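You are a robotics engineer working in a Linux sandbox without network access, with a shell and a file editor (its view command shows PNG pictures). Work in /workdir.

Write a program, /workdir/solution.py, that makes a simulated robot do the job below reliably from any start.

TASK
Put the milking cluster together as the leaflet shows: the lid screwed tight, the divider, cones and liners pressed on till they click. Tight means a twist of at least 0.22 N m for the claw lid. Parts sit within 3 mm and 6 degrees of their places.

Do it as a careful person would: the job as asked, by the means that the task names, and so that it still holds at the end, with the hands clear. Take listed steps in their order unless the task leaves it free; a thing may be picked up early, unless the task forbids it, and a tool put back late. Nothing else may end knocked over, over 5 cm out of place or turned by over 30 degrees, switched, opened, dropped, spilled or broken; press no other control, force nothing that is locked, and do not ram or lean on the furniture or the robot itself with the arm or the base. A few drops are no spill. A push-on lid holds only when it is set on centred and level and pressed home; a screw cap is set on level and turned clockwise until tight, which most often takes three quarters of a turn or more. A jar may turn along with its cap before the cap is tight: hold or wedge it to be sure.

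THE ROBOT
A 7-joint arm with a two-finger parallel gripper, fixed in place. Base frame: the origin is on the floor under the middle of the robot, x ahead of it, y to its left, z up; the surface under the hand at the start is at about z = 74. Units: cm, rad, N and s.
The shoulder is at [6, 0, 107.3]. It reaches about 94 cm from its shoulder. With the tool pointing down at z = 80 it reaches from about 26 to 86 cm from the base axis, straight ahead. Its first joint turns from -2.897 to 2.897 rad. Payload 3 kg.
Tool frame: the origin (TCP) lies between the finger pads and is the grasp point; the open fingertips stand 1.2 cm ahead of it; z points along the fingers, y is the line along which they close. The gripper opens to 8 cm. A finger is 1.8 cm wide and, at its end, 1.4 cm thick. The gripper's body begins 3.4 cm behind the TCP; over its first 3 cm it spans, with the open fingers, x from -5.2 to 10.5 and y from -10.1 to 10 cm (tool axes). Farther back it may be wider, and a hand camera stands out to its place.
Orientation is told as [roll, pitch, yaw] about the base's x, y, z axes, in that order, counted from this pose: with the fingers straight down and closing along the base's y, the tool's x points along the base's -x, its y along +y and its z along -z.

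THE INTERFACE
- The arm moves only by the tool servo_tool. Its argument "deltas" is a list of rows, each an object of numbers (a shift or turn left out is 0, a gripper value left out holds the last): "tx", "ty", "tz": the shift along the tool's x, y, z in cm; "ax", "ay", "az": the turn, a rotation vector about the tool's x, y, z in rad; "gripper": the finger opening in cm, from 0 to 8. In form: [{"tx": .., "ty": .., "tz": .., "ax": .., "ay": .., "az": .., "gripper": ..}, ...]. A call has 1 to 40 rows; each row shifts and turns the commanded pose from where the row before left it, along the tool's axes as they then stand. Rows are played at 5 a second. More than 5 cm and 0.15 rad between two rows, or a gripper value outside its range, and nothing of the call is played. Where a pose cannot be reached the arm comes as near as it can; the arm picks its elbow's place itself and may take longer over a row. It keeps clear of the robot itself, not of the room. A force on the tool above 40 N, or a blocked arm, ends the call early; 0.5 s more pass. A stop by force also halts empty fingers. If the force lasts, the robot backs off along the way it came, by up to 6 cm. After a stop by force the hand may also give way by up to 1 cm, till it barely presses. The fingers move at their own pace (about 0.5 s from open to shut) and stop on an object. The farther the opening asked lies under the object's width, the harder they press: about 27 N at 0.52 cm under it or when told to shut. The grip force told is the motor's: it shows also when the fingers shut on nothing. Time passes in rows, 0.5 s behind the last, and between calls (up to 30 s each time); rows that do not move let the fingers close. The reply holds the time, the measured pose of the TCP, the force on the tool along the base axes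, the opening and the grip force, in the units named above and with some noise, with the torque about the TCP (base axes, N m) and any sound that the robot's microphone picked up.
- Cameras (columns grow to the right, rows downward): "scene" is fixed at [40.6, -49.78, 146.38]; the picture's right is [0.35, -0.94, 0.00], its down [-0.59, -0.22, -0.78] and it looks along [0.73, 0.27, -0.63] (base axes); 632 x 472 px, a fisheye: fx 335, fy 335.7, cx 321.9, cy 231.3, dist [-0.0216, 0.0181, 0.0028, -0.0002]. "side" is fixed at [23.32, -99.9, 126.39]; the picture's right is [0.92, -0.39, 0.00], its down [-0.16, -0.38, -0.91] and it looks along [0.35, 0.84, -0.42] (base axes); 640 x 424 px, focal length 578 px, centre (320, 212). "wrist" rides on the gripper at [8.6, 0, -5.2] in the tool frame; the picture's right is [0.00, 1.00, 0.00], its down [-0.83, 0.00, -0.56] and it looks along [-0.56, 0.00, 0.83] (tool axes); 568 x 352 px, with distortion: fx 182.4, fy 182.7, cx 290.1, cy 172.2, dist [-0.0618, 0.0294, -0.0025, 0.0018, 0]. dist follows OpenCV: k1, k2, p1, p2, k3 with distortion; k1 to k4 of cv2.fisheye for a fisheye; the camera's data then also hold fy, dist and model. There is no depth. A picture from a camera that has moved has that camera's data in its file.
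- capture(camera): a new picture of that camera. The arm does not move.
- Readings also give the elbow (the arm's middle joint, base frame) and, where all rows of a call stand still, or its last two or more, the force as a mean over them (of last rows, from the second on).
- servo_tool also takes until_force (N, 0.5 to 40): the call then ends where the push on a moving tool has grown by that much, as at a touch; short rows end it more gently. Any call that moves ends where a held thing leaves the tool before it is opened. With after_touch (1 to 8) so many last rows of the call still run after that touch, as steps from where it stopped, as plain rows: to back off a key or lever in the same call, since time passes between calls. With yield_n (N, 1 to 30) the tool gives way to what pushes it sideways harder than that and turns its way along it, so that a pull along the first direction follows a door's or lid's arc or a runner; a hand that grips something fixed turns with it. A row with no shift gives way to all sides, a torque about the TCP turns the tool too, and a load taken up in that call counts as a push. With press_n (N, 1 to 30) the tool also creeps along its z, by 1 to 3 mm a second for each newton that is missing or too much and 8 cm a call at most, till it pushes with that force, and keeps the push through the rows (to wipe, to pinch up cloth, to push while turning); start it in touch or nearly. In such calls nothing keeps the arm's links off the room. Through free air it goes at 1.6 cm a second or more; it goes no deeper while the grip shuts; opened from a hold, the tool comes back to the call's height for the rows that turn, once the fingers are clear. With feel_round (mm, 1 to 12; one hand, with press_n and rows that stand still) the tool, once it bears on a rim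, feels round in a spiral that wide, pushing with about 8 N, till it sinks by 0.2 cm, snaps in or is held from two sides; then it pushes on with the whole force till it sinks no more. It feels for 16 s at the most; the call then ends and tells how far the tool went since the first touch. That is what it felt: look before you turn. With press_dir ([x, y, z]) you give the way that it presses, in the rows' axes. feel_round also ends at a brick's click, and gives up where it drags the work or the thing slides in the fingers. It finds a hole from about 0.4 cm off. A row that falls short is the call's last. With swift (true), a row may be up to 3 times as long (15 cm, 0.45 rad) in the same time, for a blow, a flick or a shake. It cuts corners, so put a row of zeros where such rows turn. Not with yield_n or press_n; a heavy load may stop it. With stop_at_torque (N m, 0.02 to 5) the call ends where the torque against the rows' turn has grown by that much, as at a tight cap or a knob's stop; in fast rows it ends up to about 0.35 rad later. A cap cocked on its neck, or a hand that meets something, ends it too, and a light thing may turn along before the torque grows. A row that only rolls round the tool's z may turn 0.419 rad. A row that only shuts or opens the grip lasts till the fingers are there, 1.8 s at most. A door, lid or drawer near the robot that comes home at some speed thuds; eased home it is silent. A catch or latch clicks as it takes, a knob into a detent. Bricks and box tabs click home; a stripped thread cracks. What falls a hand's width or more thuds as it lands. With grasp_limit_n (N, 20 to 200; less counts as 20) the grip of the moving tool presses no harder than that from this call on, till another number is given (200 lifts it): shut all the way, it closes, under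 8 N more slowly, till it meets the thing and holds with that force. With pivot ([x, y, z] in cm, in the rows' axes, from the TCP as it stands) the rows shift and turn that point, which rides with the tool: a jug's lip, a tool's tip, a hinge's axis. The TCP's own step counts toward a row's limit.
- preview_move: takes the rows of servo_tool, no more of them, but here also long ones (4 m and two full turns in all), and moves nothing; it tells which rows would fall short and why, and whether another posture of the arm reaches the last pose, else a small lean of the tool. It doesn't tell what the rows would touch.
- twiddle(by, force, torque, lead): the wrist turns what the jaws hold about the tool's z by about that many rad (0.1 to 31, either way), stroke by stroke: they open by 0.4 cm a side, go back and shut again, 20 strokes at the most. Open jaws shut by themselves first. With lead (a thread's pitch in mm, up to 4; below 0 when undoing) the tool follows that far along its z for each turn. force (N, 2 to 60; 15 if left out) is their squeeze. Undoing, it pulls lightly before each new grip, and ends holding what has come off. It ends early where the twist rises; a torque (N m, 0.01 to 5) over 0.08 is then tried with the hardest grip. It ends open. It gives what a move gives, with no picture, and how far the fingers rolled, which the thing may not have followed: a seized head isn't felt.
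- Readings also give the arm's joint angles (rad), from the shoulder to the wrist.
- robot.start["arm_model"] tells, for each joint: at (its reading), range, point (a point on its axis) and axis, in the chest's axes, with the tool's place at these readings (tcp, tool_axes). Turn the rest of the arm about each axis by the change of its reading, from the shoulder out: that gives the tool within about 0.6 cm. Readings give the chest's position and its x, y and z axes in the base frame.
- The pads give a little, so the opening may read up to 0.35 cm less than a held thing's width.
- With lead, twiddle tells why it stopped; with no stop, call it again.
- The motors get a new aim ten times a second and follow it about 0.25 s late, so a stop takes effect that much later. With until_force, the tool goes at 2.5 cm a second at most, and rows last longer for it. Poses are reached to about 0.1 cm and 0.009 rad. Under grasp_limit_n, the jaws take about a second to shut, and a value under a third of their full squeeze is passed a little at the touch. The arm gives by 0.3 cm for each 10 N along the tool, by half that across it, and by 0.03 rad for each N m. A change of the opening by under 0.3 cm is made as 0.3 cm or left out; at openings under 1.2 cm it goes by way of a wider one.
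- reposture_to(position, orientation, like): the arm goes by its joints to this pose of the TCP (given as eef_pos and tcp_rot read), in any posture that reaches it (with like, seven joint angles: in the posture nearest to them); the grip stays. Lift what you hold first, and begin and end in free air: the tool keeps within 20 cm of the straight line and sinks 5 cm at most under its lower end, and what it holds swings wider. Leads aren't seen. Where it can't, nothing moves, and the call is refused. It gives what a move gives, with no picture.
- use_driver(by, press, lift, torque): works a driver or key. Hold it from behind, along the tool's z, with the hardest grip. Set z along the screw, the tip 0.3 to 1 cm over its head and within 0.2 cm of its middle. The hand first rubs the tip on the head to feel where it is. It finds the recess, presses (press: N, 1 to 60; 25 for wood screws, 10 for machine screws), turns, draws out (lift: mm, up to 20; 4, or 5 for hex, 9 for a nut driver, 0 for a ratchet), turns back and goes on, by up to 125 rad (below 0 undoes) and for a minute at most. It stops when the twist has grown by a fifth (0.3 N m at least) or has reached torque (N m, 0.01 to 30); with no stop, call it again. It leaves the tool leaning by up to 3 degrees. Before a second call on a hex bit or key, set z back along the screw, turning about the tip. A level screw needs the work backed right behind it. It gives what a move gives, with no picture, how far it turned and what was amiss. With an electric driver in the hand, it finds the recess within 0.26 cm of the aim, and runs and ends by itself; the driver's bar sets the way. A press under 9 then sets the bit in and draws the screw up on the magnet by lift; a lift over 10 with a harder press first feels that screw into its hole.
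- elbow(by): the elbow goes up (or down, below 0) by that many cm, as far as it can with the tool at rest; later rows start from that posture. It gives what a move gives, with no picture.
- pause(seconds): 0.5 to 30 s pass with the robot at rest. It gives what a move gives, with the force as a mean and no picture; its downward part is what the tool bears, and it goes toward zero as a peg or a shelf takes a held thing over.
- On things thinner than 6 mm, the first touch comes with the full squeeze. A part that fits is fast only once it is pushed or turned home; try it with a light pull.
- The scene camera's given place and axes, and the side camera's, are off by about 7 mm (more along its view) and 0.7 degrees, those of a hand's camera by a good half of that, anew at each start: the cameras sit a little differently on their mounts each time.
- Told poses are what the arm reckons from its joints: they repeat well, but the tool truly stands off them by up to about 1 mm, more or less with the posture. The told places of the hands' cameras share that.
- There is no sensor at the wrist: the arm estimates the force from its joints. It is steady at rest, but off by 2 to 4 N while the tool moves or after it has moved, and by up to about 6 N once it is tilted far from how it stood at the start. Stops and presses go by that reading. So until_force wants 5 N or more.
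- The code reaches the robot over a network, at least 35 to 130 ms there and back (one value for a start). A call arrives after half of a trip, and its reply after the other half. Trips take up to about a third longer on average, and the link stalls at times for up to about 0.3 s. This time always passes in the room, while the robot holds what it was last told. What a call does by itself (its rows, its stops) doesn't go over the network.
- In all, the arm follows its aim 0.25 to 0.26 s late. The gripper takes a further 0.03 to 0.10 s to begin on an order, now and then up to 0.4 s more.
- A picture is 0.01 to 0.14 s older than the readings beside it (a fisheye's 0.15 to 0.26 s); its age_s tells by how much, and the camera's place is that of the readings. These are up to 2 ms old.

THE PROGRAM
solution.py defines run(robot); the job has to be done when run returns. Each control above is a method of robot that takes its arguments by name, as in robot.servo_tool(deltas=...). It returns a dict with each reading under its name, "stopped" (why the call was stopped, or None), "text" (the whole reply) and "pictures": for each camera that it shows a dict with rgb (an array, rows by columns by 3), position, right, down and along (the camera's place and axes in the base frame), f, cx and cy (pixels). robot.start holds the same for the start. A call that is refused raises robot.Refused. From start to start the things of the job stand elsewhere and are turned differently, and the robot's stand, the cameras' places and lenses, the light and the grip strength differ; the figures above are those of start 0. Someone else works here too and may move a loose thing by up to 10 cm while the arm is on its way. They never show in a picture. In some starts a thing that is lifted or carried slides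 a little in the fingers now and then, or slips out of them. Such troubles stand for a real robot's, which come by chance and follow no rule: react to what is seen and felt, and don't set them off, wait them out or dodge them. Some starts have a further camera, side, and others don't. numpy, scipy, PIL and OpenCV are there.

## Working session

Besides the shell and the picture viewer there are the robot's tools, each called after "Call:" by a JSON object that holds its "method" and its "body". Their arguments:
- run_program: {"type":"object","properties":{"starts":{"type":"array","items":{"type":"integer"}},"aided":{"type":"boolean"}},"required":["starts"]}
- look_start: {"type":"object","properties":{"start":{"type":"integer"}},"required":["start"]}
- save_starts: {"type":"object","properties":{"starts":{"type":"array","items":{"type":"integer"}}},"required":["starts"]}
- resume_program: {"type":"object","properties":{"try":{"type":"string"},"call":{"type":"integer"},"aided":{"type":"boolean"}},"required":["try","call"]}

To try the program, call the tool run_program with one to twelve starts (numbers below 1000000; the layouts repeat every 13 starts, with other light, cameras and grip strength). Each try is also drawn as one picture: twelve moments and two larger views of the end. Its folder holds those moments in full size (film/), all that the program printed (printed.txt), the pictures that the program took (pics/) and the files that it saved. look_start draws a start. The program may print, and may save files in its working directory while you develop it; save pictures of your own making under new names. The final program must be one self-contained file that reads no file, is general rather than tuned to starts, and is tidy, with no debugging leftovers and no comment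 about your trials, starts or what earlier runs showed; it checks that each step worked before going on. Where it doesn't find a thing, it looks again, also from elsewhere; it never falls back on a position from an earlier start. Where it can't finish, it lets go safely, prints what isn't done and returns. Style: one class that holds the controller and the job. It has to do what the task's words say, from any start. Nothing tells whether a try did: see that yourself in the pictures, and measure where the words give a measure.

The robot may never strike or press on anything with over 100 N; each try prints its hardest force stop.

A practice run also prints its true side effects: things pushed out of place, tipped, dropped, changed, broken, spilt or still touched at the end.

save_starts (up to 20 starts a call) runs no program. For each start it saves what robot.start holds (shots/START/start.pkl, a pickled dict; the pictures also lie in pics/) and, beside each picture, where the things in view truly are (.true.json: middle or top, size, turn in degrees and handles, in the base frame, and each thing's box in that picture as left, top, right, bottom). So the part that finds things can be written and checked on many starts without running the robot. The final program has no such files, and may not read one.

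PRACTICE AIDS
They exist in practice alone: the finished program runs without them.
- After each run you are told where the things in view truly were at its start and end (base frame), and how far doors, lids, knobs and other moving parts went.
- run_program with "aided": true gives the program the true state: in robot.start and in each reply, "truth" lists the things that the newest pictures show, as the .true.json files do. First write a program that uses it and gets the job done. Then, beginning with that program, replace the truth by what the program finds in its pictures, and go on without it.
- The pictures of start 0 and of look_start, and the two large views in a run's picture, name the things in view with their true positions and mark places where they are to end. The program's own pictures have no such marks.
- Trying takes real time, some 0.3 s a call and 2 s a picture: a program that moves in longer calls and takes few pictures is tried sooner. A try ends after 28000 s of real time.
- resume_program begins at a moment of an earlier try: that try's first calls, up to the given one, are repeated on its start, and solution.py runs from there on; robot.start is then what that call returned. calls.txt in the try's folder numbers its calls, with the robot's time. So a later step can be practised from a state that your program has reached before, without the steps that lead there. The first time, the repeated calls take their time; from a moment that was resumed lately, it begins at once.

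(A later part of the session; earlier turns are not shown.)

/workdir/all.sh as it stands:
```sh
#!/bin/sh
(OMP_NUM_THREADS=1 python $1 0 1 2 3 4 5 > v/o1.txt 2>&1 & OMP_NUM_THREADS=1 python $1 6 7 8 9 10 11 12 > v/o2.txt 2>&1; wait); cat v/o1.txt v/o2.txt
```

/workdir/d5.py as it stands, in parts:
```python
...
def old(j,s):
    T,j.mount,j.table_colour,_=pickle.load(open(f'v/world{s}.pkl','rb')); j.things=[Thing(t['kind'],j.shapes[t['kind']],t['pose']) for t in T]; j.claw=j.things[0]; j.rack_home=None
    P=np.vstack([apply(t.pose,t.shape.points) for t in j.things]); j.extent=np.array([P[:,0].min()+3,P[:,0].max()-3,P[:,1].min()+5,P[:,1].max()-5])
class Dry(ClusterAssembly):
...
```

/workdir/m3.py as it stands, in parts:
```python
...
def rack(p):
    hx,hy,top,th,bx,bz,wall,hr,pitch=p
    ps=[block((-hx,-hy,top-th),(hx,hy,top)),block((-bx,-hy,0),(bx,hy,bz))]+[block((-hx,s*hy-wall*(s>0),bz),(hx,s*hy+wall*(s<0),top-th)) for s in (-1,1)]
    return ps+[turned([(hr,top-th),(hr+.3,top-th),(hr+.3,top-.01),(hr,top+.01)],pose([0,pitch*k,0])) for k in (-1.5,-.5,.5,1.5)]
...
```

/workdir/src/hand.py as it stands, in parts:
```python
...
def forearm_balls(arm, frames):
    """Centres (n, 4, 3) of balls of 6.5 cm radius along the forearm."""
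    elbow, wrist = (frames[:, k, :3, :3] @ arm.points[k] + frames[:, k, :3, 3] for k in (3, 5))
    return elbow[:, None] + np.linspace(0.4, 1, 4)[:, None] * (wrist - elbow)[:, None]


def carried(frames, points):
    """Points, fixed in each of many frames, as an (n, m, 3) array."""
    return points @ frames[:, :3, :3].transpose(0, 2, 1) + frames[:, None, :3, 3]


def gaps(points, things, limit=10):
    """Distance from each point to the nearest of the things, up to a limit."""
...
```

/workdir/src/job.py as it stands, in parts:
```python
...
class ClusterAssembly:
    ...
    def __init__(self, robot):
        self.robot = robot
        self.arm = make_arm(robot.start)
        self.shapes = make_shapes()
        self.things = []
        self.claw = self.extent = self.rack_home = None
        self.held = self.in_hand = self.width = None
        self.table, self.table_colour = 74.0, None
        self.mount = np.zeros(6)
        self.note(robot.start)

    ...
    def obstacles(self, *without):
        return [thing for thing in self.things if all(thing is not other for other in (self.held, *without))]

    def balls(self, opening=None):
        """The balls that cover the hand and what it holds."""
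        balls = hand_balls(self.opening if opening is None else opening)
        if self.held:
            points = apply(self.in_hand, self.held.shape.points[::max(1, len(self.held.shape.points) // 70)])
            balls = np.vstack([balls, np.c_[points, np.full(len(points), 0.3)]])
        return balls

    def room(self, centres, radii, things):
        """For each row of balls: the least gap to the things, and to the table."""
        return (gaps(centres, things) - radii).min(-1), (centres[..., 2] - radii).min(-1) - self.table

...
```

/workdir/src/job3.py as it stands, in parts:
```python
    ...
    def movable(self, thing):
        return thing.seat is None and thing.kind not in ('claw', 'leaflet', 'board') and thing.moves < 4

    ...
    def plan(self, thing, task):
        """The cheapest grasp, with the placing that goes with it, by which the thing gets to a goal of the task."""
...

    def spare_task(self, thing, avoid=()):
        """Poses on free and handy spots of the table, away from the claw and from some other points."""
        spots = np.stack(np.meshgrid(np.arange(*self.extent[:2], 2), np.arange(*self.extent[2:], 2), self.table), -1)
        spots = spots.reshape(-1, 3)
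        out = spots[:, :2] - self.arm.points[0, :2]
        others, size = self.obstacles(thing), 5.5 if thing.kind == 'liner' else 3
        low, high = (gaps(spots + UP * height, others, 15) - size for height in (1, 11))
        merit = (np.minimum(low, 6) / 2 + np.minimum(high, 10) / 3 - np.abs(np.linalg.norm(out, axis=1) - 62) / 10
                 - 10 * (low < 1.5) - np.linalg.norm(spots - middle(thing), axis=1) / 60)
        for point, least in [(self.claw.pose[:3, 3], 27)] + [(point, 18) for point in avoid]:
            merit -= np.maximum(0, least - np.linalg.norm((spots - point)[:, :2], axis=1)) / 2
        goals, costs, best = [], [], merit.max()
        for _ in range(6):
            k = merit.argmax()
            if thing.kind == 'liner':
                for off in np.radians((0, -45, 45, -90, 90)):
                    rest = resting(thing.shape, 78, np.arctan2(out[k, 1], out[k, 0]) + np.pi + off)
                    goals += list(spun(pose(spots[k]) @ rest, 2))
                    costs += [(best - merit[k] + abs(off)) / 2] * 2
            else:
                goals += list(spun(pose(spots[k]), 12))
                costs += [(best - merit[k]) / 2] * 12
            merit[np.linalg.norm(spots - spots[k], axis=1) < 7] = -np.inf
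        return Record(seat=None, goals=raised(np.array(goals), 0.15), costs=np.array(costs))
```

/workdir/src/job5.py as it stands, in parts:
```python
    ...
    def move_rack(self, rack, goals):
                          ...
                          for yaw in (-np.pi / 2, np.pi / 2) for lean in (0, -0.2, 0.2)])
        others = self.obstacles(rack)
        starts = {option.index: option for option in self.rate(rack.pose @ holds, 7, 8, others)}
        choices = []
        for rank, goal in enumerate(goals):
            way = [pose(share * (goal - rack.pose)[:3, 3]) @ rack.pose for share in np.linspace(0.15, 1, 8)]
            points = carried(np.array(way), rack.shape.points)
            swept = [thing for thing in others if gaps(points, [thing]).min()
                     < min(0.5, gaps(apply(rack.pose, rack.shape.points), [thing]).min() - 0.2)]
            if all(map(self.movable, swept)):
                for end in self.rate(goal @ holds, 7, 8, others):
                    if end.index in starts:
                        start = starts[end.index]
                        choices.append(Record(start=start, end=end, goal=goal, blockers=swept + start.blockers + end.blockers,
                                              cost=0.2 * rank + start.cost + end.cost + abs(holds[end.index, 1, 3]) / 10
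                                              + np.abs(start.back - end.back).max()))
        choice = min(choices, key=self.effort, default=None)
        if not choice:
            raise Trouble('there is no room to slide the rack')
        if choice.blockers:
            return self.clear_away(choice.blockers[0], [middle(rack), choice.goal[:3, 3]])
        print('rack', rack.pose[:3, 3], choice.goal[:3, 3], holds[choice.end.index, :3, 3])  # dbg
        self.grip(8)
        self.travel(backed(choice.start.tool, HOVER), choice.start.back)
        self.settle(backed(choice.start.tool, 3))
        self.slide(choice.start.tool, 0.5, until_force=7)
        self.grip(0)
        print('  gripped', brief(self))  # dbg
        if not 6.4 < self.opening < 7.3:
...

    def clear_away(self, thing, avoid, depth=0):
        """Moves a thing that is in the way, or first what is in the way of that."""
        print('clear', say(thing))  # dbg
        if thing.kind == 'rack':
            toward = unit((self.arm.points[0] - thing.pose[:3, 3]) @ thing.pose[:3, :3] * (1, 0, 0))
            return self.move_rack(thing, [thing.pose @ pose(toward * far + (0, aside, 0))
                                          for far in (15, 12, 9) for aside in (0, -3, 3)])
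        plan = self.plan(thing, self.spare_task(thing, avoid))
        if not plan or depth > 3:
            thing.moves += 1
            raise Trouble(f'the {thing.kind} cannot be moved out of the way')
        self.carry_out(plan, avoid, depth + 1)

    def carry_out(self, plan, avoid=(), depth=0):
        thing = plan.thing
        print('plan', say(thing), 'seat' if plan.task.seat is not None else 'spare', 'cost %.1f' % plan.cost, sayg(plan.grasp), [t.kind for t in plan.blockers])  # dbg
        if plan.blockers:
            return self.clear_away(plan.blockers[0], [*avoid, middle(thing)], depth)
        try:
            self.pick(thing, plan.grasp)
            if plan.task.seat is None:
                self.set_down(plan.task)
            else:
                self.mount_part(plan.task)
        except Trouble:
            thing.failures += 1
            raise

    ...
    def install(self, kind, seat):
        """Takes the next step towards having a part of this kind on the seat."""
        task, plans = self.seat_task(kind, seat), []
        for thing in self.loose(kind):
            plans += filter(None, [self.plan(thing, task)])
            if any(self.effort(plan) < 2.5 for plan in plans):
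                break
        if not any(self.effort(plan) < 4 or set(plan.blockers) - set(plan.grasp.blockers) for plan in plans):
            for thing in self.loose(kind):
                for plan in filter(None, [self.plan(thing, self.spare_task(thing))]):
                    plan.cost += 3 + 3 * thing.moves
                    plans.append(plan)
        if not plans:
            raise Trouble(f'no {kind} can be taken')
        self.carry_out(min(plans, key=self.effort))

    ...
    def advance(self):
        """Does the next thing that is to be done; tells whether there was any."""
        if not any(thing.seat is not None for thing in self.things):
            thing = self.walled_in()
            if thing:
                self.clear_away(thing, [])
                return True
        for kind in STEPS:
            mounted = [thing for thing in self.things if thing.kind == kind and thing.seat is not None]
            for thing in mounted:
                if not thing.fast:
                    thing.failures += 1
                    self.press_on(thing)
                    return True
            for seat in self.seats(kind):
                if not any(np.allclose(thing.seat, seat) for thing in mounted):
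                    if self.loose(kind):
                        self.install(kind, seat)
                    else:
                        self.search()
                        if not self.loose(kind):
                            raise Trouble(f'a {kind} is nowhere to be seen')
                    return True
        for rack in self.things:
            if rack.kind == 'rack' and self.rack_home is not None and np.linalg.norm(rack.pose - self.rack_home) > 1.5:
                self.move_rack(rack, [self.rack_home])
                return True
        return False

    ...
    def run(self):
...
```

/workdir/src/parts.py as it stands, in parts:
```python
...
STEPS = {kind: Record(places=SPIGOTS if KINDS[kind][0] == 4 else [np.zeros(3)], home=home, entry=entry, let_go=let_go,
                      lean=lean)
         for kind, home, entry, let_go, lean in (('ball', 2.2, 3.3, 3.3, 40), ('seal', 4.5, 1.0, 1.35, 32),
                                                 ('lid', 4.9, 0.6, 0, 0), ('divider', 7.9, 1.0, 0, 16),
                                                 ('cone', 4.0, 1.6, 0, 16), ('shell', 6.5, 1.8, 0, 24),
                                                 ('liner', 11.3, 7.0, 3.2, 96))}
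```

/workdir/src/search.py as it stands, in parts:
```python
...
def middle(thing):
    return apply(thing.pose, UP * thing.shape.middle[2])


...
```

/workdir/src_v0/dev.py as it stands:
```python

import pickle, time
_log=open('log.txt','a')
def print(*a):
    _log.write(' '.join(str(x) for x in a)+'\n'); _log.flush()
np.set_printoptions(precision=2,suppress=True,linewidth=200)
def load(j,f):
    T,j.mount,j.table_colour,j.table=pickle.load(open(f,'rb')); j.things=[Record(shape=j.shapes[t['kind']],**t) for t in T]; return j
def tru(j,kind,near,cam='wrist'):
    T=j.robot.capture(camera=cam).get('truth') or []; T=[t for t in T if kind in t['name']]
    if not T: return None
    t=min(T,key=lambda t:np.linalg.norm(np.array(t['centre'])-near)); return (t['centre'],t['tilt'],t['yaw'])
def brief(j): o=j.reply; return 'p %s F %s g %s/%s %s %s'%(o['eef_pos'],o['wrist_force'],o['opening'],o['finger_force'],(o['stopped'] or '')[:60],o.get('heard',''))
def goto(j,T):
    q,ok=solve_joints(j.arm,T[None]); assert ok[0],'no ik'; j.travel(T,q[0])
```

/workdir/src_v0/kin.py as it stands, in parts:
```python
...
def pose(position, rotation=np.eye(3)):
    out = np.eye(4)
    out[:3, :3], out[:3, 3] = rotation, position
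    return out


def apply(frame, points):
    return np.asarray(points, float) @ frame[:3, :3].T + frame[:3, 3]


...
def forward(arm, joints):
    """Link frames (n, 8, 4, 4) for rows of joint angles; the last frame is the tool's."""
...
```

```bash
cd /workdir && ./all.sh d5.py
```

```text
== 0 t40 liner>(60,-6)(49,34) ba se li di co co co co sh sh sh shell>(87,-41)(63,24) sh li li li RACK[-15.  -0.] !IK liner>(89,-35)R(59,32) li RACK[15.  0.]
== 1 t26 liner>(78,-14)R(48,-54) ba se !IK lid>(93,23)(48,-34) li di co co co co sh sh sh sh li TROUBLE there is no free way liner>(52,-17)(58,-34) li li TROUBLE there is no free way liner>(53,-4)(58,-34) li li liner>(70,-55)R(56,-36) li
== 2 t28 ba se li di:2.7 co co co co sh sh sh sh li TROUBLE there is no free way liner>(53,2)(55,38) li li li RACK[-15.   2.] liner>(82,-35)(59,32) li RACK[15. -2.]
== 3 t22 liner>(80,-7)(55,35) ba se li di co co co co sh sh sh sh li li li li
<string>:8: RuntimeWarning: invalid value encountered in arccos
Traceback (most recent call last):
  File "/workdir/d5.py", line 37, in <module>
    j=Dry(Record(start=pickle.load(open(f'/workdir/shots/{s}/start.pkl','rb')),Refused=KeyError)); old(j,s); j.ev=[]; j.w=None; t0=time.time(); j.run(); pr('==',s,'t%.0f'%(time.time()-t0),' '.join(j.ev),flush=True)
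                                                                                                                                                ~~~~~^^
  File "<string>", line 775, in run
  File "<string>", line 741, in advance
  File "<string>", line 707, in install
  File "<string>", line 677, in carry_out
  File "<string>", line 665, in clear_away
  File "/workdir/d5.py", line 31, in move_rack
    def move_rack(s,r,G): p=r.pose; ClusterAssembly.move_rack(s,r,G); s.ev.append('RACK%s'%(r.pose-p)[:2,3].round())
                                    ~~~~~~~~~~~~~~~~~~~~~~~~~^^^^^^^
  File "<string>", line 640, in move_rack
  File "<string>", line 671, in clear_away
  File "<string>", line 677, in carry_out
  File "<string>", line 665, in clear_away
  File "/workdir/d5.py", line 31, in move_rack
    def move_rack(s,r,G): p=r.pose; ClusterAssembly.move_rack(s,r,G); s.ev.append('RACK%s'%(r.pose-p)[:2,3].round())
                                    ~~~~~~~~~~~~~~~~~~~~~~~~~^^^^^^^
  File "<string>", line 640, in move_rack
  File "<string>", line 671, in clear_away
  File "<string>", line 677, in carry_out
  File "<string>", line 665, in clear_away
  File "/workdir/d5.py", line 31, in move_rack
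    def move_rack(s,r,G): p=r.pose; ClusterAssembly.move_rack(s,r,G); s.ev.append('RACK%s'%(r.pose-p)[:2,3].round())
                                    ~~~~~~~~~~~~~~~~~~~~~~~~~^^^^^^^
  File "<string>", line 640, in move_rack
  File "<string>", line 671, in clear_away
  File "<string>", line 677, in carry_out
  File "<string>", line 665, in clear_away
  File "/workdir/d5.py", line 31, in move_rack
    def move_rack(s,r,G): p=r.pose; ClusterAssembly.move_rack(s,r,G); s.ev.append('RACK%s'%(r.pose-p)[:2,3].round())
                                    ~~~~~~~~~~~~~~~~~~~~~~~~~^^^^^^^
  File "<string>", line 640, in move_rack
  File "<string>", line 671, in clear_away
  File "<string>", line 677, in carry_out
  File "<string>", line 665, in clear_away
  File "/workdir/d5.py", line 31, in move_rack
    def move_rack(s,r,G): p=r.pose; ClusterAssembly.move_rack(s,r,G); s.ev.append('RACK%s'%(r.pose-p)[:2,3].round())
                                    ~~~~~~~~~~~~~~~~~~~~~~~~~^^^^^^^
  File "<string>", line 640, in move_rack
  File "<string>", line 671, in clear_away
  File "<string>", line 677, in carry_out
  File "<string>", line 665, in clear_away
  File "/workdir/d5.py", line 31, in move_rack
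    def move_rack(s,r,G): p=r.pose; ClusterAssembly.move_rack(s,r,G); s.ev.append('RACK%s'%(r.pose-p)[:2,3].round())
                                    ~~~~~~~~~~~~~~~~~~~~~~~~~^^^^^^^
  File "<string>", line 640, in move_rack
  File "<string>", line 671, in clear_away
  File "<string>", line 677, in carry_out
  File "<string>", line 665, in clear_away
  File "/workdir/d5.py", line 31, in move_rack
    def move_rack(s,r,G): p=r.pose; ClusterAssembly.move_rack(s,r,G); s.ev.append('RACK%s'%(r.pose-p)[:2,3].round())
                                    ~~~~~~~~~~~~~~~~~~~~~~~~~^^^^^^^
  File "<string>", line 640, in move_rack
  File "<string>", line 671, in clear_away
  File "<string>", line 677, in carry_out
  File "<string>", line 665, in clear_away
  File "/workdir/d5.py", line 31, in move_rack
    def move_rack(s,r,G): p=r.pose; ClusterAssembly.move_rack(s,r,G); s.ev.append('RACK%s'%(r.pose-p)[:2,3].round())
                                    ~~~~~~~~~~~~~~~~~~~~~~~~~^^^^^^^
  File "<string>", line 640, in move_rack
  File "<string>", line 671, in clear_away
  File "<string>", line 677, in carry_out
  File "<string>", line 665, in clear_away
  File "/workdir/d5.py", line 31, in move_rack
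    def move_rack(s,r,G): p=r.pose; ClusterAssembly.move_rack(s,r,G); s.ev.append('RACK%s'%(r.pose-p)[:2,3].round())
                                    ~~~~~~~~~~~~~~~~~~~~~~~~~^^^^^^^
  File "<string>", line 640, in move_rack
  File "<string>", line 671, in clear_away
  File "<string>", line 677, in carry_out
  File "<string>", line 665, in clear_away
  File "/workdir/d5.py", line 31, in move_rack
    def move_rack(s,r,G): p=r.pose; ClusterAssembly.move_rack(s,r,G); s.ev.append('RACK%s'%(r.pose-p)[:2,3].round())
                                    ~~~~~~~~~~~~~~~~~~~~~~~~~^^^^^^^
  File "<string>", line 640, in move_rack
  File "<string>", line 671, in clear_away
  File "<string>", line 677, in carry_out
  File "<string>", line 665, in clear_away
  File "/workdir/d5.py", line 31, in move_rack
    def move_rack(s,r,G): p=r.pose; ClusterAssembly.move_rack(s,r,G); s.ev.append('RACK%s'%(r.pose-p)[:2,3].round())
                                    ~~~~~~~~~~~~~~~~~~~~~~~~~^^^^^^^
  File "<string>", line 640, in move_rack
  File "<string>", line 671, in clear_away
  File "<string>", line 677, in carry_out
  File "<string>", line 665, in clear_away
  File "/workdir/d5.py", line 31, in move_rack
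    def move_rack(s,r,G): p=r.pose; ClusterAssembly.move_rack(s,r,G); s.ev.append('RACK%s'%(r.pose-p)[:2,3].round())
                                    ~~~~~~~~~~~~~~~~~~~~~~~~~^^^^^^^
  File "<string>", line 640, in move_rack
  File "<string>", line 671, in clear_away
  File "<string>", line 677, in carry_out
  File "<string>", line 665, in clear_away
  File "/workdir/d5.py", line 31, in move_rack
    def move_rack(s,r,G): p=r.pose; ClusterAssembly.move_rack(s,r,G); s.ev.append('RACK%s'%(r.pose-p)[:2,3].round())
                                    ~~~~~~~~~~~~~~~~~~~~~~~~~^^^^^^^
  File "<string>", line 640, in move_rack
  File "<string>", line 671, in clear_away
  File "<string>", line 677, in carry_out
  File "<string>", line 665, in clear_away
  File "/workdir/d5.py", line 31, in move_rack
    def move_rack(s,r,G): p=r.pose; ClusterAssembly.move_rack(s,r,G); s.ev.append('RACK%s'%(r.pose-p)[:2,3].round())
                                    ~~~~~~~~~~~~~~~~~~~~~~~~~^^^^^^^
  File "<string>", line 640, in move_rack
  File "<string>", line 671, in clear_away
  File "<string>", line 677, in carry_out
  File "<string>", line 665, in clear_away
  File "/workdir/d5.py", line 31, in move_rack
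    def move_rack(s,r,G): p=r.pose; ClusterAssembly.move_rack(s,r,G); s.ev.append('RACK%s'%(r.pose-p)[:2,3].round())
                                    ~~~~~~~~~~~~~~~~~~~~~~~~~^^^^^^^
  File "<string>", line 640, in move_rack
  File "<string>", line 671, in clear_away
  File "<string>", line 677, in carry_out
  File "<string>", line 665, in clear_away
  File "/workdir/d5.py", line 31, in move_rack
    def move_rack(s,r,G): p=r.pose; ClusterAssembly.move_rack(s,r,G); s.ev.append('RACK%s'%(r.pose-p)[:2,3].round())
                                    ~~~~~~~~~~~~~~~~~~~~~~~~~^^^^^^^
  File "<string>", line 640, in move_rack
  File "<string>", line 671, in clear_away
  File "<string>", line 677, in carry_out
  File "<string>", line 665, in clear_away
  File "/workdir/d5.py", line 31, in move_rack
    def move_rack(s,r,G): p=r.pose; ClusterAssembly.move_rack(s,r,G); s.ev.append('RACK%s'%(r.pose-p)[:2,3].round())
                                    ~~~~~~~~~~~~~~~~~~~~~~~~~^^^^^^^
  File "<string>", line 640, in move_rack
  File "<string>", line 671, in clear_away
  File "<string>", line 677, in carry_out
  File "<string>", line 665, in clear_away
  File "/workdir/d5.py", line 31, in move_rack
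    def move_rack(s,r,G): p=r.pose; ClusterAssembly.move_rack(s,r,G); s.ev.append('RACK%s'%(r.pose-p)[:2,3].round())
                                    ~~~~~~~~~~~~~~~~~~~~~~~~~^^^^^^^
  File "<string>", line 640, in move_rack
  File "<string>", line 671, in clear_away
  File "<string>", line 677, in carry_out
  File "<string>", line 665, in clear_away
  File "/workdir/d5.py", line 31, in move_rack
    def move_rack(s,r,G): p=r.pose; ClusterAssembly.move_rack(s,r,G); s.ev.append('RACK%s'%(r.pose-p)[:2,3].round())
                                    ~~~~~~~~~~~~~~~~~~~~~~~~~^^^^^^^
  File "<string>", line 640, in move_rack
  File "<string>", line 671, in clear_away
  File "<string>", line 677, in carry_out
  File "<string>", line 665, in clear_away
  File "/workdir/d5.py", line 31, in move_rack
    def move_rack(s,r,G): p=r.pose; ClusterAssembly.move_rack(s,r,G); s.ev.append('RACK%s'%(r.pose-p)[:2,3].round())
                                    ~~~~~~~~~~~~~~~~~~~~~~~~~^^^^^^^
  File "<string>", line 640, in move_rack
  File "<string>", line 671, in clear_away
  File "<string>", line 677, in carry_out
  File "<string>", line 665, in clear_away
  File "/workdir/d5.py", line 31, in move_rack
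    def move_rack(s,r,G): p=r.pose; ClusterAssembly.move_rack(s,r,G); s.ev.append('RACK%s'%(r.pose-p)[:2,3].round())
                                    ~~~~~~~~~~~~~~~~~~~~~~~~~^^^^^^^
  File "<string>", line 640, in move_rack
  File "<string>", line 671, in clear_away
  File "<string>", line 677, in carry_out
  File "<string>", line 665, in clear_away
  File "/workdir/d5.py", line 31, in move_rack
    def move_rack(s,r,G): p=r.pose; ClusterAssembly.move_rack(s,r,G); s.ev.append('RACK%s'%(r.pose-p)[:2,3].round())
                                    ~~~~~~~~~~~~~~~~~~~~~~~~~^^^^^^^
  File "<string>", line 640, in move_rack
  File "<string>", line 671, in clear_away
  File "<string>", line 677, in carry_out
  File "<string>", line 665, in clear_away
  File "/workdir/d5.py", line 31, in move_rack
    def move_rack(s,r,G): p=r.pose; ClusterAssembly.move_rack(s,r,G); s.ev.append('RACK%s'%(r.pose-p)[:2,3].round())
                                    ~~~~~~~~~~~~~~~~~~~~~~~~~^^^^^^^
  File "<string>", line 640, in move_rack
  File "<string>", line 671, in clear_away
  File "<string>", line 677, in carry_out
  File "<string>", line 665, in clear_away
  File "/workdir/d5.py", line 31, in move_rack
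    def move_rack(s,r,G): p=r.pose; ClusterAssembly.move_rack(s,r,G); s.ev.append('RACK%s'%(r.pose-p)[:2,3].round())
                                    ~~~~~~~~~~~~~~~~~~~~~~~~~^^^^^^^
  File "<string>", line 640, in move_rack
  File "<string>", line 671, in clear_away
  File "<string>", line 677, in carry_out
  File "<string>", line 665, in clear_away
  File "/workdir/d5.py", line 31, in move_rack
    def move_rack(s,r,G): p=r.pose; ClusterAssembly.move_rack(s,r,G); s.ev.append('RACK%s'%(r.pose-p)[:2,3].round())
                                    ~~~~~~~~~~~~~~~~~~~~~~~~~^^^^^^^
  File "<string>", line 640, in move_rack
  File "<string>", line 671, in clear_away
  File "<string>", line 677, in carry_out
  File "<string>", line 665, in clear_away
  File "/workdir/d5.py", line 31, in move_rack
    def move_rack(s,r,G): p=r.pose; ClusterAssembly.move_rack(s,r,G); s.ev.append('RACK%s'%(r.pose-p)[:2,3].round())
                                    ~~~~~~~~~~~~~~~~~~~~~~~~~^^^^^^^
  File "<string>", line 640, in move_rack
  File "<string>", line 671, in clear_away
  File "<string>", line 677, in carry_out
  File "<string>", line 665, in clear_away
  File "/workdir/d5.py", line 31, in move_rack
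    def move_rack(s,r,G): p=r.pose; ClusterAssembly.move_rack(s,r,G); s.ev.append('RACK%s'%(r.pose-p)[:2,3].round())
                                    ~~~~~~~~~~~~~~~~~~~~~~~~~^^^^^^^
  File "<string>", line 640, in move_rack
  File "<string>", line 671, in clear_away
  File "<string>", line 677, in carry_out
  File "<string>", line 665, in clear_away
  File "/workdir/d5.py", line 31, in move_rack
    def move_rack(s,r,G): p=r.pose; ClusterAssembly.move_rack(s,r,G); s.ev.append('RACK%s'%(r.pose-p)[:2,3].round())
                                    ~~~~~~~~~~~~~~~~~~~~~~~~~^^^^^^^
  File "<string>", line 640, in move_rack
  File "<string>", line 671, in clear_away
  File "<string>", line 677, in carry_out
  File "<string>", line 665, in clear_away
  File "/workdir/d5.py", line 31, in move_rack
    def move_rack(s,r,G): p=r.pose; ClusterAssembly.move_rack(s,r,G); s.ev.append('RACK%s'%(r.pose-p)[:2,3].round())
                                    ~~~~~~~~~~~~~~~~~~~~~~~~~^^^^^^^
  File "<string>", line 640, in move_rack
  File "<string>", line 671, in clear_away
  File "<string>", line 677, in carry_out
  File "<string>", line 665, in clear_away
  File "/workdir/d5.py", line 31, in move_rack
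    def move_rack(s,r,G): p=r.pose; ClusterAssembly.move_rack(s,r,G); s.ev.append('RACK%s'%(r.pose-p)[:2,3].round())
                                    ~~~~~~~~~~~~~~~~~~~~~~~~~^^^^^^^
  File "<string>", line 640, in move_rack
  File "<string>", line 671, in clear_away
  File "<string>", line 677, in carry_out
  File "<string>", line 665, in clear_away
  File "/workdir/d5.py", line 31, in move_rack
    def move_rack(s,r,G): p=r.pose; ClusterAssembly.move_rack(s,r,G); s.ev.append('RACK%s'%(r.pose-p)[:2,3].round())
                                    ~~~~~~~~~~~~~~~~~~~~~~~~~^^^^^^^
  File "<string>", line 640, in move_rack
  File "<string>", line 671, in clear_away
  File "<string>", line 677, in carry_out
  File "<string>", line 665, in clear_away
  File "/workdir/d5.py", line 31, in move_rack
    def move_rack(s,r,G): p=r.pose; ClusterAssembly.move_rack(s,r,G); s.ev.append('RACK%s'%(r.pose-p)[:2,3].round())
                                    ~~~~~~~~~~~~~~~~~~~~~~~~~^^^^^^^
  File "<string>", line 640, in move_rack
  File "<string>", line 671, in clear_away
  File "<string>", line 677, in carry_out
  File "<string>", line 665, in clear_away
  File "/workdir/d5.py", line 31, in move_rack
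    def move_rack(s,r,G): p=r.pose; ClusterAssembly.move_rack(s,r,G); s.ev.append('RACK%s'%(r.pose-p)[:2,3].round())
                                    ~~~~~~~~~~~~~~~~~~~~~~~~~^^^^^^^
  File "<string>", line 640, in move_rack
  File "<string>", line 671, in clear_away
  File "<string>", line 677, in carry_out
  File "<string>", line 665, in clear_away
  File "/workdir/d5.py", line 31, in move_rack
    def move_rack(s,r,G): p=r.pose; ClusterAssembly.move_rack(s,r,G); s.ev.append('RACK%s'%(r.pose-p)[:2,3].round())
                                    ~~~~~~~~~~~~~~~~~~~~~~~~~^^^^^^^
  File "<string>", line 640, in move_rack
  File "<string>", line 671, in clear_away
  File "<string>", line 677, in carry_out
< truncated lines 252-1172 >
...                                   ~~~~~~~~~~~~~~~~~~~~~~~~~^^^^^^^
  File "<string>", line 640, in move_rack
  File "<string>", line 671, in clear_away
  File "<string>", line 677, in carry_out
  File "<string>", line 665, in clear_away
  File "/workdir/d5.py", line 31, in move_rack
    def move_rack(s,r,G): p=r.pose; ClusterAssembly.move_rack(s,r,G); s.ev.append('RACK%s'%(r.pose-p)[:2,3].round())
                                    ~~~~~~~~~~~~~~~~~~~~~~~~~^^^^^^^
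  File "<string>", line 640, in move_rack
  File "<string>", line 671, in clear_away
  File "<string>", line 677, in carry_out
  File "<string>", line 665, in clear_away
  File "/workdir/d5.py", line 31, in move_rack
    def move_rack(s,r,G): p=r.pose; ClusterAssembly.move_rack(s,r,G); s.ev.append('RACK%s'%(r.pose-p)[:2,3].round())
                                    ~~~~~~~~~~~~~~~~~~~~~~~~~^^^^^^^
  File "<string>", line 640, in move_rack
  File "<string>", line 671, in clear_away
  File "<string>", line 677, in carry_out
  File "<string>", line 665, in clear_away
  File "/workdir/d5.py", line 31, in move_rack
    def move_rack(s,r,G): p=r.pose; ClusterAssembly.move_rack(s,r,G); s.ev.append('RACK%s'%(r.pose-p)[:2,3].round())
                                    ~~~~~~~~~~~~~~~~~~~~~~~~~^^^^^^^
  File "<string>", line 640, in move_rack
  File "<string>", line 671, in clear_away
  File "<string>", line 677, in carry_out
  File "<string>", line 665, in clear_away
  File "/workdir/d5.py", line 31, in move_rack
    def move_rack(s,r,G): p=r.pose; ClusterAssembly.move_rack(s,r,G); s.ev.append('RACK%s'%(r.pose-p)[:2,3].round())
                                    ~~~~~~~~~~~~~~~~~~~~~~~~~^^^^^^^
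  File "<string>", line 640, in move_rack
  File "<string>", line 671, in clear_away
  File "<string>", line 677, in carry_out
  File "<string>", line 665, in clear_away
  File "/workdir/d5.py", line 31, in move_rack
    def move_rack(s,r,G): p=r.pose; ClusterAssembly.move_rack(s,r,G); s.ev.append('RACK%s'%(r.pose-p)[:2,3].round())
                                    ~~~~~~~~~~~~~~~~~~~~~~~~~^^^^^^^
  File "<string>", line 640, in move_rack
  File "<string>", line 671, in clear_away
  File "<string>", line 677, in carry_out
  File "<string>", line 665, in clear_away
  File "/workdir/d5.py", line 31, in move_rack
    def move_rack(s,r,G): p=r.pose; ClusterAssembly.move_rack(s,r,G); s.ev.append('RACK%s'%(r.pose-p)[:2,3].round())
                                    ~~~~~~~~~~~~~~~~~~~~~~~~~^^^^^^^
  File "<string>", line 640, in move_rack
  File "<string>", line 671, in clear_away
  File "<string>", line 677, in carry_out
  File "<string>", line 665, in clear_away
  File "/workdir/d5.py", line 31, in move_rack
    def move_rack(s,r,G): p=r.pose; ClusterAssembly.move_rack(s,r,G); s.ev.append('RACK%s'%(r.pose-p)[:2,3].round())
                                    ~~~~~~~~~~~~~~~~~~~~~~~~~^^^^^^^
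  File "<string>", line 640, in move_rack
  File "<string>", line 671, in clear_away
  File "<string>", line 677, in carry_out
  File "<string>", line 665, in clear_away
  File "/workdir/d5.py", line 31, in move_rack
    def move_rack(s,r,G): p=r.pose; ClusterAssembly.move_rack(s,r,G); s.ev.append('RACK%s'%(r.pose-p)[:2,3].round())
                                    ~~~~~~~~~~~~~~~~~~~~~~~~~^^^^^^^
  File "<string>", line 640, in move_rack
  File "<string>", line 671, in clear_away
  File "<string>", line 677, in carry_out
  File "<string>", line 665, in clear_away
  File "/workdir/d5.py", line 31, in move_rack
    def move_rack(s,r,G): p=r.pose; ClusterAssembly.move_rack(s,r,G); s.ev.append('RACK%s'%(r.pose-p)[:2,3].round())
                                    ~~~~~~~~~~~~~~~~~~~~~~~~~^^^^^^^
  File "<string>", line 640, in move_rack
  File "<string>", line 671, in clear_away
  File "<string>", line 677, in carry_out
  File "<string>", line 665, in clear_away
  File "/workdir/d5.py", line 31, in move_rack
    def move_rack(s,r,G): p=r.pose; ClusterAssembly.move_rack(s,r,G); s.ev.append('RACK%s'%(r.pose-p)[:2,3].round())
                                    ~~~~~~~~~~~~~~~~~~~~~~~~~^^^^^^^
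  File "<string>", line 640, in move_rack
  File "<string>", line 671, in clear_away
  File "<string>", line 677, in carry_out
  File "<string>", line 665, in clear_away
  File "/workdir/d5.py", line 31, in move_rack
    def move_rack(s,r,G): p=r.pose; ClusterAssembly.move_rack(s,r,G); s.ev.append('RACK%s'%(r.pose-p)[:2,3].round())
                                    ~~~~~~~~~~~~~~~~~~~~~~~~~^^^^^^^
  File "<string>", line 640, in move_rack
  File "<string>", line 671, in clear_away
  File "<string>", line 677, in carry_out
  File "<string>", line 665, in clear_away
  File "/workdir/d5.py", line 31, in move_rack
    def move_rack(s,r,G): p=r.pose; ClusterAssembly.move_rack(s,r,G); s.ev.append('RACK%s'%(r.pose-p)[:2,3].round())
                                    ~~~~~~~~~~~~~~~~~~~~~~~~~^^^^^^^
  File "<string>", line 640, in move_rack
  File "<string>", line 671, in clear_away
  File "<string>", line 677, in carry_out
  File "<string>", line 665, in clear_away
  File "/workdir/d5.py", line 31, in move_rack
    def move_rack(s,r,G): p=r.pose; ClusterAssembly.move_rack(s,r,G); s.ev.append('RACK%s'%(r.pose-p)[:2,3].round())
                                    ~~~~~~~~~~~~~~~~~~~~~~~~~^^^^^^^
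  File "<string>", line 640, in move_rack
  File "<string>", line 671, in clear_away
  File "<string>", line 677, in carry_out
  File "<string>", line 665, in clear_away
  File "/workdir/d5.py", line 31, in move_rack
    def move_rack(s,r,G): p=r.pose; ClusterAssembly.move_rack(s,r,G); s.ev.append('RACK%s'%(r.pose-p)[:2,3].round())
                                    ~~~~~~~~~~~~~~~~~~~~~~~~~^^^^^^^
  File "<string>", line 640, in move_rack
  File "<string>", line 671, in clear_away
  File "<string>", line 677, in carry_out
  File "<string>", line 665, in clear_away
  File "/workdir/d5.py", line 31, in move_rack
    def move_rack(s,r,G): p=r.pose; ClusterAssembly.move_rack(s,r,G); s.ev.append('RACK%s'%(r.pose-p)[:2,3].round())
                                    ~~~~~~~~~~~~~~~~~~~~~~~~~^^^^^^^
  File "<string>", line 640, in move_rack
  File "<string>", line 671, in clear_away
  File "<string>", line 677, in carry_out
  File "<string>", line 665, in clear_away
  File "/workdir/d5.py", line 31, in move_rack
    def move_rack(s,r,G): p=r.pose; ClusterAssembly.move_rack(s,r,G); s.ev.append('RACK%s'%(r.pose-p)[:2,3].round())
                                    ~~~~~~~~~~~~~~~~~~~~~~~~~^^^^^^^
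  File "<string>", line 640, in move_rack
  File "<string>", line 671, in clear_away
  File "<string>", line 677, in carry_out
  File "<string>", line 665, in clear_away
  File "/workdir/d5.py", line 31, in move_rack
    def move_rack(s,r,G): p=r.pose; ClusterAssembly.move_rack(s,r,G); s.ev.append('RACK%s'%(r.pose-p)[:2,3].round())
                                    ~~~~~~~~~~~~~~~~~~~~~~~~~^^^^^^^
  File "<string>", line 640, in move_rack
  File "<string>", line 671, in clear_away
  File "<string>", line 677, in carry_out
  File "<string>", line 665, in clear_away
  File "/workdir/d5.py", line 31, in move_rack
    def move_rack(s,r,G): p=r.pose; ClusterAssembly.move_rack(s,r,G); s.ev.append('RACK%s'%(r.pose-p)[:2,3].round())
                                    ~~~~~~~~~~~~~~~~~~~~~~~~~^^^^^^^
  File "<string>", line 640, in move_rack
  File "<string>", line 671, in clear_away
  File "<string>", line 677, in carry_out
  File "<string>", line 665, in clear_away
  File "/workdir/d5.py", line 31, in move_rack
    def move_rack(s,r,G): p=r.pose; ClusterAssembly.move_rack(s,r,G); s.ev.append('RACK%s'%(r.pose-p)[:2,3].round())
                                    ~~~~~~~~~~~~~~~~~~~~~~~~~^^^^^^^
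  File "<string>", line 640, in move_rack
  File "<string>", line 671, in clear_away
  File "<string>", line 677, in carry_out
  File "<string>", line 665, in clear_away
  File "/workdir/d5.py", line 31, in move_rack
    def move_rack(s,r,G): p=r.pose; ClusterAssembly.move_rack(s,r,G); s.ev.append('RACK%s'%(r.pose-p)[:2,3].round())
                                    ~~~~~~~~~~~~~~~~~~~~~~~~~^^^^^^^
  File "<string>", line 640, in move_rack
  File "<string>", line 671, in clear_away
  File "<string>", line 677, in carry_out
  File "<string>", line 665, in clear_away
  File "/workdir/d5.py", line 31, in move_rack
    def move_rack(s,r,G): p=r.pose; ClusterAssembly.move_rack(s,r,G); s.ev.append('RACK%s'%(r.pose-p)[:2,3].round())
                                    ~~~~~~~~~~~~~~~~~~~~~~~~~^^^^^^^
  File "<string>", line 640, in move_rack
  File "<string>", line 671, in clear_away
  File "<string>", line 677, in carry_out
  File "<string>", line 665, in clear_away
  File "/workdir/d5.py", line 31, in move_rack
    def move_rack(s,r,G): p=r.pose; ClusterAssembly.move_rack(s,r,G); s.ev.append('RACK%s'%(r.pose-p)[:2,3].round())
                                    ~~~~~~~~~~~~~~~~~~~~~~~~~^^^^^^^
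  File "<string>", line 640, in move_rack
  File "<string>", line 671, in clear_away
  File "<string>", line 677, in carry_out
  File "<string>", line 665, in clear_away
  File "/workdir/d5.py", line 31, in move_rack
    def move_rack(s,r,G): p=r.pose; ClusterAssembly.move_rack(s,r,G); s.ev.append('RACK%s'%(r.pose-p)[:2,3].round())
                                    ~~~~~~~~~~~~~~~~~~~~~~~~~^^^^^^^
  File "<string>", line 640, in move_rack
  File "<string>", line 671, in clear_away
  File "<string>", line 677, in carry_out
  File "<string>", line 665, in clear_away
  File "/workdir/d5.py", line 31, in move_rack
    def move_rack(s,r,G): p=r.pose; ClusterAssembly.move_rack(s,r,G); s.ev.append('RACK%s'%(r.pose-p)[:2,3].round())
                                    ~~~~~~~~~~~~~~~~~~~~~~~~~^^^^^^^
  File "<string>", line 640, in move_rack
  File "<string>", line 671, in clear_away
  File "<string>", line 677, in carry_out
  File "<string>", line 665, in clear_away
  File "/workdir/d5.py", line 31, in move_rack
    def move_rack(s,r,G): p=r.pose; ClusterAssembly.move_rack(s,r,G); s.ev.append('RACK%s'%(r.pose-p)[:2,3].round())
                                    ~~~~~~~~~~~~~~~~~~~~~~~~~^^^^^^^
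  File "<string>", line 640, in move_rack
  File "<string>", line 671, in clear_away
  File "<string>", line 677, in carry_out
  File "<string>", line 665, in clear_away
  File "/workdir/d5.py", line 31, in move_rack
    def move_rack(s,r,G): p=r.pose; ClusterAssembly.move_rack(s,r,G); s.ev.append('RACK%s'%(r.pose-p)[:2,3].round())
                                    ~~~~~~~~~~~~~~~~~~~~~~~~~^^^^^^^
  File "<string>", line 640, in move_rack
  File "<string>", line 671, in clear_away
  File "<string>", line 677, in carry_out
  File "<string>", line 665, in clear_away
  File "/workdir/d5.py", line 31, in move_rack
    def move_rack(s,r,G): p=r.pose; ClusterAssembly.move_rack(s,r,G); s.ev.append('RACK%s'%(r.pose-p)[:2,3].round())
                                    ~~~~~~~~~~~~~~~~~~~~~~~~~^^^^^^^
  File "<string>", line 640, in move_rack
  File "<string>", line 671, in clear_away
  File "<string>", line 677, in carry_out
  File "<string>", line 665, in clear_away
  File "/workdir/d5.py", line 31, in move_rack
    def move_rack(s,r,G): p=r.pose; ClusterAssembly.move_rack(s,r,G); s.ev.append('RACK%s'%(r.pose-p)[:2,3].round())
                                    ~~~~~~~~~~~~~~~~~~~~~~~~~^^^^^^^
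  File "<string>", line 640, in move_rack
  File "<string>", line 671, in clear_away
  File "<string>", line 677, in carry_out
  File "<string>", line 665, in clear_away
  File "/workdir/d5.py", line 31, in move_rack
    def move_rack(s,r,G): p=r.pose; ClusterAssembly.move_rack(s,r,G); s.ev.append('RACK%s'%(r.pose-p)[:2,3].round())
                                    ~~~~~~~~~~~~~~~~~~~~~~~~~^^^^^^^
  File "<string>", line 640, in move_rack
  File "<string>", line 671, in clear_away
  File "<string>", line 677, in carry_out
  File "<string>", line 665, in clear_away
  File "/workdir/d5.py", line 31, in move_rack
    def move_rack(s,r,G): p=r.pose; ClusterAssembly.move_rack(s,r,G); s.ev.append('RACK%s'%(r.pose-p)[:2,3].round())
                                    ~~~~~~~~~~~~~~~~~~~~~~~~~^^^^^^^
  File "<string>", line 640, in move_rack
  File "<string>", line 671, in clear_away
  File "<string>", line 677, in carry_out
  File "<string>", line 665, in clear_away
  File "/workdir/d5.py", line 31, in move_rack
    def move_rack(s,r,G): p=r.pose; ClusterAssembly.move_rack(s,r,G); s.ev.append('RACK%s'%(r.pose-p)[:2,3].round())
                                    ~~~~~~~~~~~~~~~~~~~~~~~~~^^^^^^^
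  File "<string>", line 640, in move_rack
  File "<string>", line 667, in clear_away
  File "<string>", line 356, in plan
  File "<string>", line 335, in free_grasps
  File "<string>", line 295, in rate
  File "<string>", line 126, in reachable
  File "<string>", line 79, in room
  File "<string>", line 53, in gaps
  File "<string>", line 86, in distance
    output = _ni_support._get_output(output, input, shape=output_shape,
                                     complex_output=complex_output)
    output = np.zeros(shape, dtype=input.dtype.name)
                                   ^^^^^^^^^^^^^^^^
    if _name_includes_bit_suffix(dtype):
       ~~~~~~~~~~~~~~~~~~~~~~~~~^^^^^^^
    elif np.issubdtype(dtype, np.flexible) and _isunsized(dtype):
         ~~~~~~~~~~~~~^^^^^^^^^^^^^^^^^^^^
RecursionError: maximum recursion depth exceeded
== 6 t44 liner>(60,9)(46,47) liner>(77,1)(52,-19) ba se li di co co co co sh sh sh sh li li li RACK[-15.   0.] liner>(86,-37)R(58,33) li RACK[15. -0.]
<string>:8: RuntimeWarning: invalid value encountered in arccos
== 7 t36 liner>(66,-25)R(46,46) ba se li di co co co co sh sh sh sh:2.4 li li li RACK[-15.  -0.] liner>(85,-38)R(50,44) li RACK[15.  0.]
== 8 t28 liner>(75,10)(55,60) liner>(78,3)R(57,34) ba se:2.6 li di co co co cone>(66,64)(49,46) co sh sh sh sh li li li RACK[-15.   0.] li RACK[15. -0.]
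== 9 t23 liner>(80,6)(49,-44) ba se li divider>(88,35)(59,32) di co co co co sh sh sh sh li li li li
== 10 t18 ba se li di co co co co sh sh sh shell>(82,-45)(58,34) sh li li li li
== 11 t26 liner>(77,-7)(60,25) liner>(76,-17)R(92,27) ba se li di co co co co sh sh sh shell>(71,-63)(54,-33) sh li li li li
== 12 t31 liner>(73,1)(46,-47) ba se li di co co co co sh sh sh sh li li RACK[-15.   3.] li:2.2 liner>(86,-35)R(46,-47) li RACK[15. -3.]
```

```bash
cd /workdir && cat > all.sh <<'EOF'
#!/bin/sh
(OMP_NUM_THREADS=1 python $1 0 1 2 3 4 5 > v/o1.txt 2>&1 & OMP_NUM_THREADS=1 python $1 6 7 8 9 10 11 12 > v/o2.txt 2>&1; wait); (head -30 v/o1.txt; head -30 v/o2.txt) | cut -c1-300
EOF
(V=1 OMP_NUM_THREADS=1 timeout 100 python d5.py 4 2>&1 | grep -E "^(plan|clear|rack)" | head -26 | tail -12 | cut -c1-200) & (V=1 OMP_NUM_THREADS=1 timeout 100 python d5.py 5 2>&1 | grep -E "^(plan|clear|rack|==)" | head -26 | tail -8 | cut -c1-200); wait
```

```text
plan liner [ 55.57 -36.83  76.17] t78 y143 b1.00 m0.00 seat cost 1.3 w5.4 d0.0 lean64 tilt17 []
plan liner [ 83.88 -45.85  76.18] t77 y85 b0.00 m0.00 spare cost 7.0 w2.7 d3.1 lean88 tilt36 ['rack']
clear rack [ 76.34 -43.28  77.98] t0 y-1 b0.00 m0.00
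rack [ 76.34 -43.28  74.  ] [ 61.34 -43.1   74.  ] [0.  2.5 8.1]
plan liner [ 83.88 -45.85  76.18] t77 y85 b0.00 m0.00 spare cost 6.9 w2.7 d3.1 lean88 tilt36 []
plan liner [ 43.57 -48.83  76.17] t78 y128 b1.00 m0.00 seat cost 1.3 w5.4 d0.0 lean64 tilt17 []
rack [ 61.34 -43.1   74.  ] [ 76.34 -43.28  74.  ] [0.  2.5 8.1]
== 5 t38 liner>(79,-11)(52,37) ba se li di co co co co sh sh sh sh li li liner>(66,-42)(56,-37) li RACK[-15.   0.] liner>(84,-46)R(44,-49) li RACK[15. -0.]
plan liner [ 69.95 -20.18  76.18] t77 y-142 b0.00 m0.00 seat cost 0.8 w5.4 d0.0 lean32 tilt46 []
plan liner [ 67.25 -13.17  76.18] t77 y59 b0.00 m0.00 seat cost 2.3 w5.4 d0.7 lean88 tilt25 []
plan liner [50.98 37.14 76.17] t78 y40 b1.00 m0.00 seat cost 1.5 w5.4 d0.7 lean48 tilt35 []
plan liner [ 84.98 -36.24  76.36] t81 y-25 b0.00 m0.00 spare cost 6.1 w2.8 d0.6 lean-104 tilt23 ['rack']
clear rack [ 79.45 -22.08  77.98] t0 y0 b0.00 m0.00
clear liner [ 84.98 -36.24  76.36] t81 y-25 b0.00 m0.00
plan liner [ 84.98 -36.24  76.36] t81 y-25 b0.00 m0.00 spare cost 2.9 w2.8 d0.6 lean-112 tilt31 ['rack']
clear rack [ 79.45 -22.08  77.98] t0 y0 b0.00 m0.00
clear liner [ 84.98 -36.24  76.36] t81 y-25 b0.00 m0.00
plan liner [ 84.98 -36.24  76.36] t81 y-25 b0.00 m0.00 spare cost 2.9 w2.8 d0.6 lean-112 tilt31 ['rack']
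clear rack [ 79.45 -22.08  77.98] t0 y0 b0.00 m0.00
clear liner [ 84.98 -36.24  76.36] t81 y-25 b0.00 m0.00
```

```bash
cd /workdir && python - <<'EOF'
p='src/job5.py'; s=open(p).read()
s=s.replace("min(0.5, gaps(apply(rack.pose, rack.shape.points), [thing]).min() - 0.2)]","min(0.5, gaps(apply(rack.pose, rack.shape.points), [thing]).min() - 0.7)]")
s=s.replace("return self.clear_away(choice.blockers[0], [middle(rack), choice.goal[:3, 3]])","return self.clear_away(choice.blockers[0], rack)")
s=s.replace('''    def clear_away(self, thing, avoid, depth=0):
        """Moves a thing that is in the way, or first what is in the way of that."""
''','''    def clear_away(self, thing, waiting=None):
        """Moves a thing that is in the way of another, or first what is in its own way."""
        self.waiting += filter(None, [waiting])
''')
s=s.replace('''self.spare_task(thing, avoid))
        if not plan or depth > 3:''','''self.spare_task(thing))
        if not plan:''')
s=s.replace("self.carry_out(plan, avoid, depth + 1)","self.carry_out(plan)").replace("def carry_out(self, plan, avoid=(), depth=0):","def carry_out(self, plan):")
s=s.replace("self.clear_away(plan.blockers[0], [*avoid, middle(thing)], depth)","self.clear_away(plan.blockers[0], thing)").replace("self.clear_away(thing, [])","self.clear_away(thing)")
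s=s.replace('''tells whether there was any."""
''','''tells whether there was any."""
        self.waiting = []
''')
open(p,'w').write(s)
p='src/job.py'; s=open(p).read()
s=s.replace("        self.things = []\n","        self.things, self.waiting = [], []\n")
open(p,'w').write(s)
p='src/job3.py'; s=open(p).read()
s=s.replace("return thing.seat is None and thing.kind not in ('claw', 'leaflet', 'board') and thing.moves < 4",
"return thing.kind in (*STEPS, 'rack') and thing.seat is None and thing.moves < 4 and thing not in self.waiting")
s=s.replace('''    def spare_task(self, thing, avoid=()):
        """Poses on free and handy spots of the table, away from the claw and from some other points."""''','''    def spare_task(self, thing):
        """Poses on free and handy spots of the table, away from the claw and from the things that wait for room."""''')
s=s.replace('''        merit = (np.minimum(low, 6) / 2 + np.minimum(high, 10) / 3 - np.abs(np.linalg.norm(out, axis=1) - 62) / 10
                 - 10 * (low < 1.5) - np.linalg.norm(spots - middle(thing), axis=1) / 60)
        for point, least in [(self.claw.pose[:3, 3], 27)] + [(point, 18) for point in avoid]:
            merit -= np.maximum(0, least - np.linalg.norm((spots - point)[:, :2], axis=1)) / 2
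''','''        border = np.abs(spots[:, [0, 0, 1, 1]] - self.extent).min(1)
        merit = (np.minimum(low, 5) / 2 + np.minimum(high, 9) / 3 + np.minimum(border, 8) / 8 - 10 * (low < 1.5)
                 - ((np.linalg.norm(out, axis=1) - 60) / 10) ** 2 - np.linalg.norm(spots - middle(thing), axis=1) / 60)
        for other in [self.claw, *self.waiting]:
            merit -= np.maximum(0, 12 + other.shape.reach - np.linalg.norm((spots - middle(other))[:, :2], axis=1)) / 2
''')
open(p,'w').write(s)
EOF
cat > d6.py <<'EOF'
__name__='x'; exec(open('d5.py').read()); pr=__builtins__.print; print=lambda *a:None
class D(Dry):
    def route(s,goal):
        try: return Dry.route(s,goal)
        except Trouble:
            pr('from',s.joints,'to',goal); balls=s.balls()
            for lift in (0,.25,.5):
                c=s.joints+np.array([0,0,1,1])[:,None]*(goal-s.joints); c[1:3,1]-=lift
                F=forward(s.arm,np.vstack([np.linspace(a,b,16) for a,b in zip(c,c[1:])])); C=np.hstack([carried(F[:,7],balls[:,:3]),forearm_balls(s.arm,F)]); R=np.r_[balls[:,3],[6.5]*4]
                pr(lift,[(t.kind,round((gaps(C,[t])-R).min(),1),int((gaps(C,[t])-R).min(1).argmin())) for t in s.obstacles() if (gaps(C,[t])-R).min()<.5],F[16:32:3,7,:3,3].round().tolist())
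            raise SystemExit
s=int(sys.argv[1]); j=D(Record(start=pickle.load(open(f'/workdir/shots/{s}/start.pkl','rb')),Refused=KeyError)); old(j,s); j.ev=[]; j.w=None; j.run(); pr(j.ev)
EOF
(OMP_NUM_THREADS=1 python d6.py 1 2>&1 | head -8| cut -c1-400) & (OMP_NUM_THREADS=1 python d6.py 2 2>&1 | head -8| cut -c1-400); wait
```

```text
from [-0.37  0.22  0.11  2.52  1.47  0.86  0.5 ] to [ 0.08  0.24  0.02  1.93  0.29  0.61 -0.63]
0 [('shell', np.float64(-2.5), 18), ('shell', np.float64(-0.4), 25)] [[52.0, -1.0, 85.0], [56.0, -1.0, 88.0], [60.0, 1.0, 91.0], [64.0, 2.0, 95.0], [69.0, 5.0, 99.0], [73.0, 8.0, 105.0]]
0.25 [('shell', np.float64(0.1), 10)] [[55.0, -3.0, 97.0], [59.0, -1.0, 100.0], [62.0, 0.0, 104.0], [66.0, 2.0, 109.0], [69.0, 5.0, 115.0], [71.0, 8.0, 122.0]]
0.5 [('shell', np.float64(0.1), 5)] [[56.0, -3.0, 109.0], [59.0, -2.0, 113.0], [61.0, 0.0, 118.0], [63.0, 2.0, 124.0], [65.0, 5.0, 131.0], [66.0, 8.0, 138.0]]
from [-0.62  0.2   0.15  2.52  1.68  0.52  0.71] to [-0.1   0.22  0.07  2.02  0.89  0.44 -1.29]
0 [('shell', np.float64(-0.7), 23)] [[49.0, -18.0, 85.0], [55.0, -17.0, 88.0], [60.0, -14.0, 91.0], [65.0, -11.0, 95.0], [70.0, -7.0, 100.0], [73.0, -1.0, 105.0]]
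0.25 [('shell', np.float64(0.3), 10)] [[53.0, -21.0, 97.0], [58.0, -18.0, 101.0], [62.0, -15.0, 106.0], [66.0, -11.0, 111.0], [70.0, -7.0, 116.0], [72.0, -1.0, 122.0]]
0.5 [('shell', np.float64(0.3), 5)] [[54.0, -22.0, 110.0], [58.0, -18.0, 115.0], [61.0, -15.0, 120.0], [64.0, -10.0, 125.0], [66.0, -6.0, 131.0], [66.0, -1.0, 137.0]]
```

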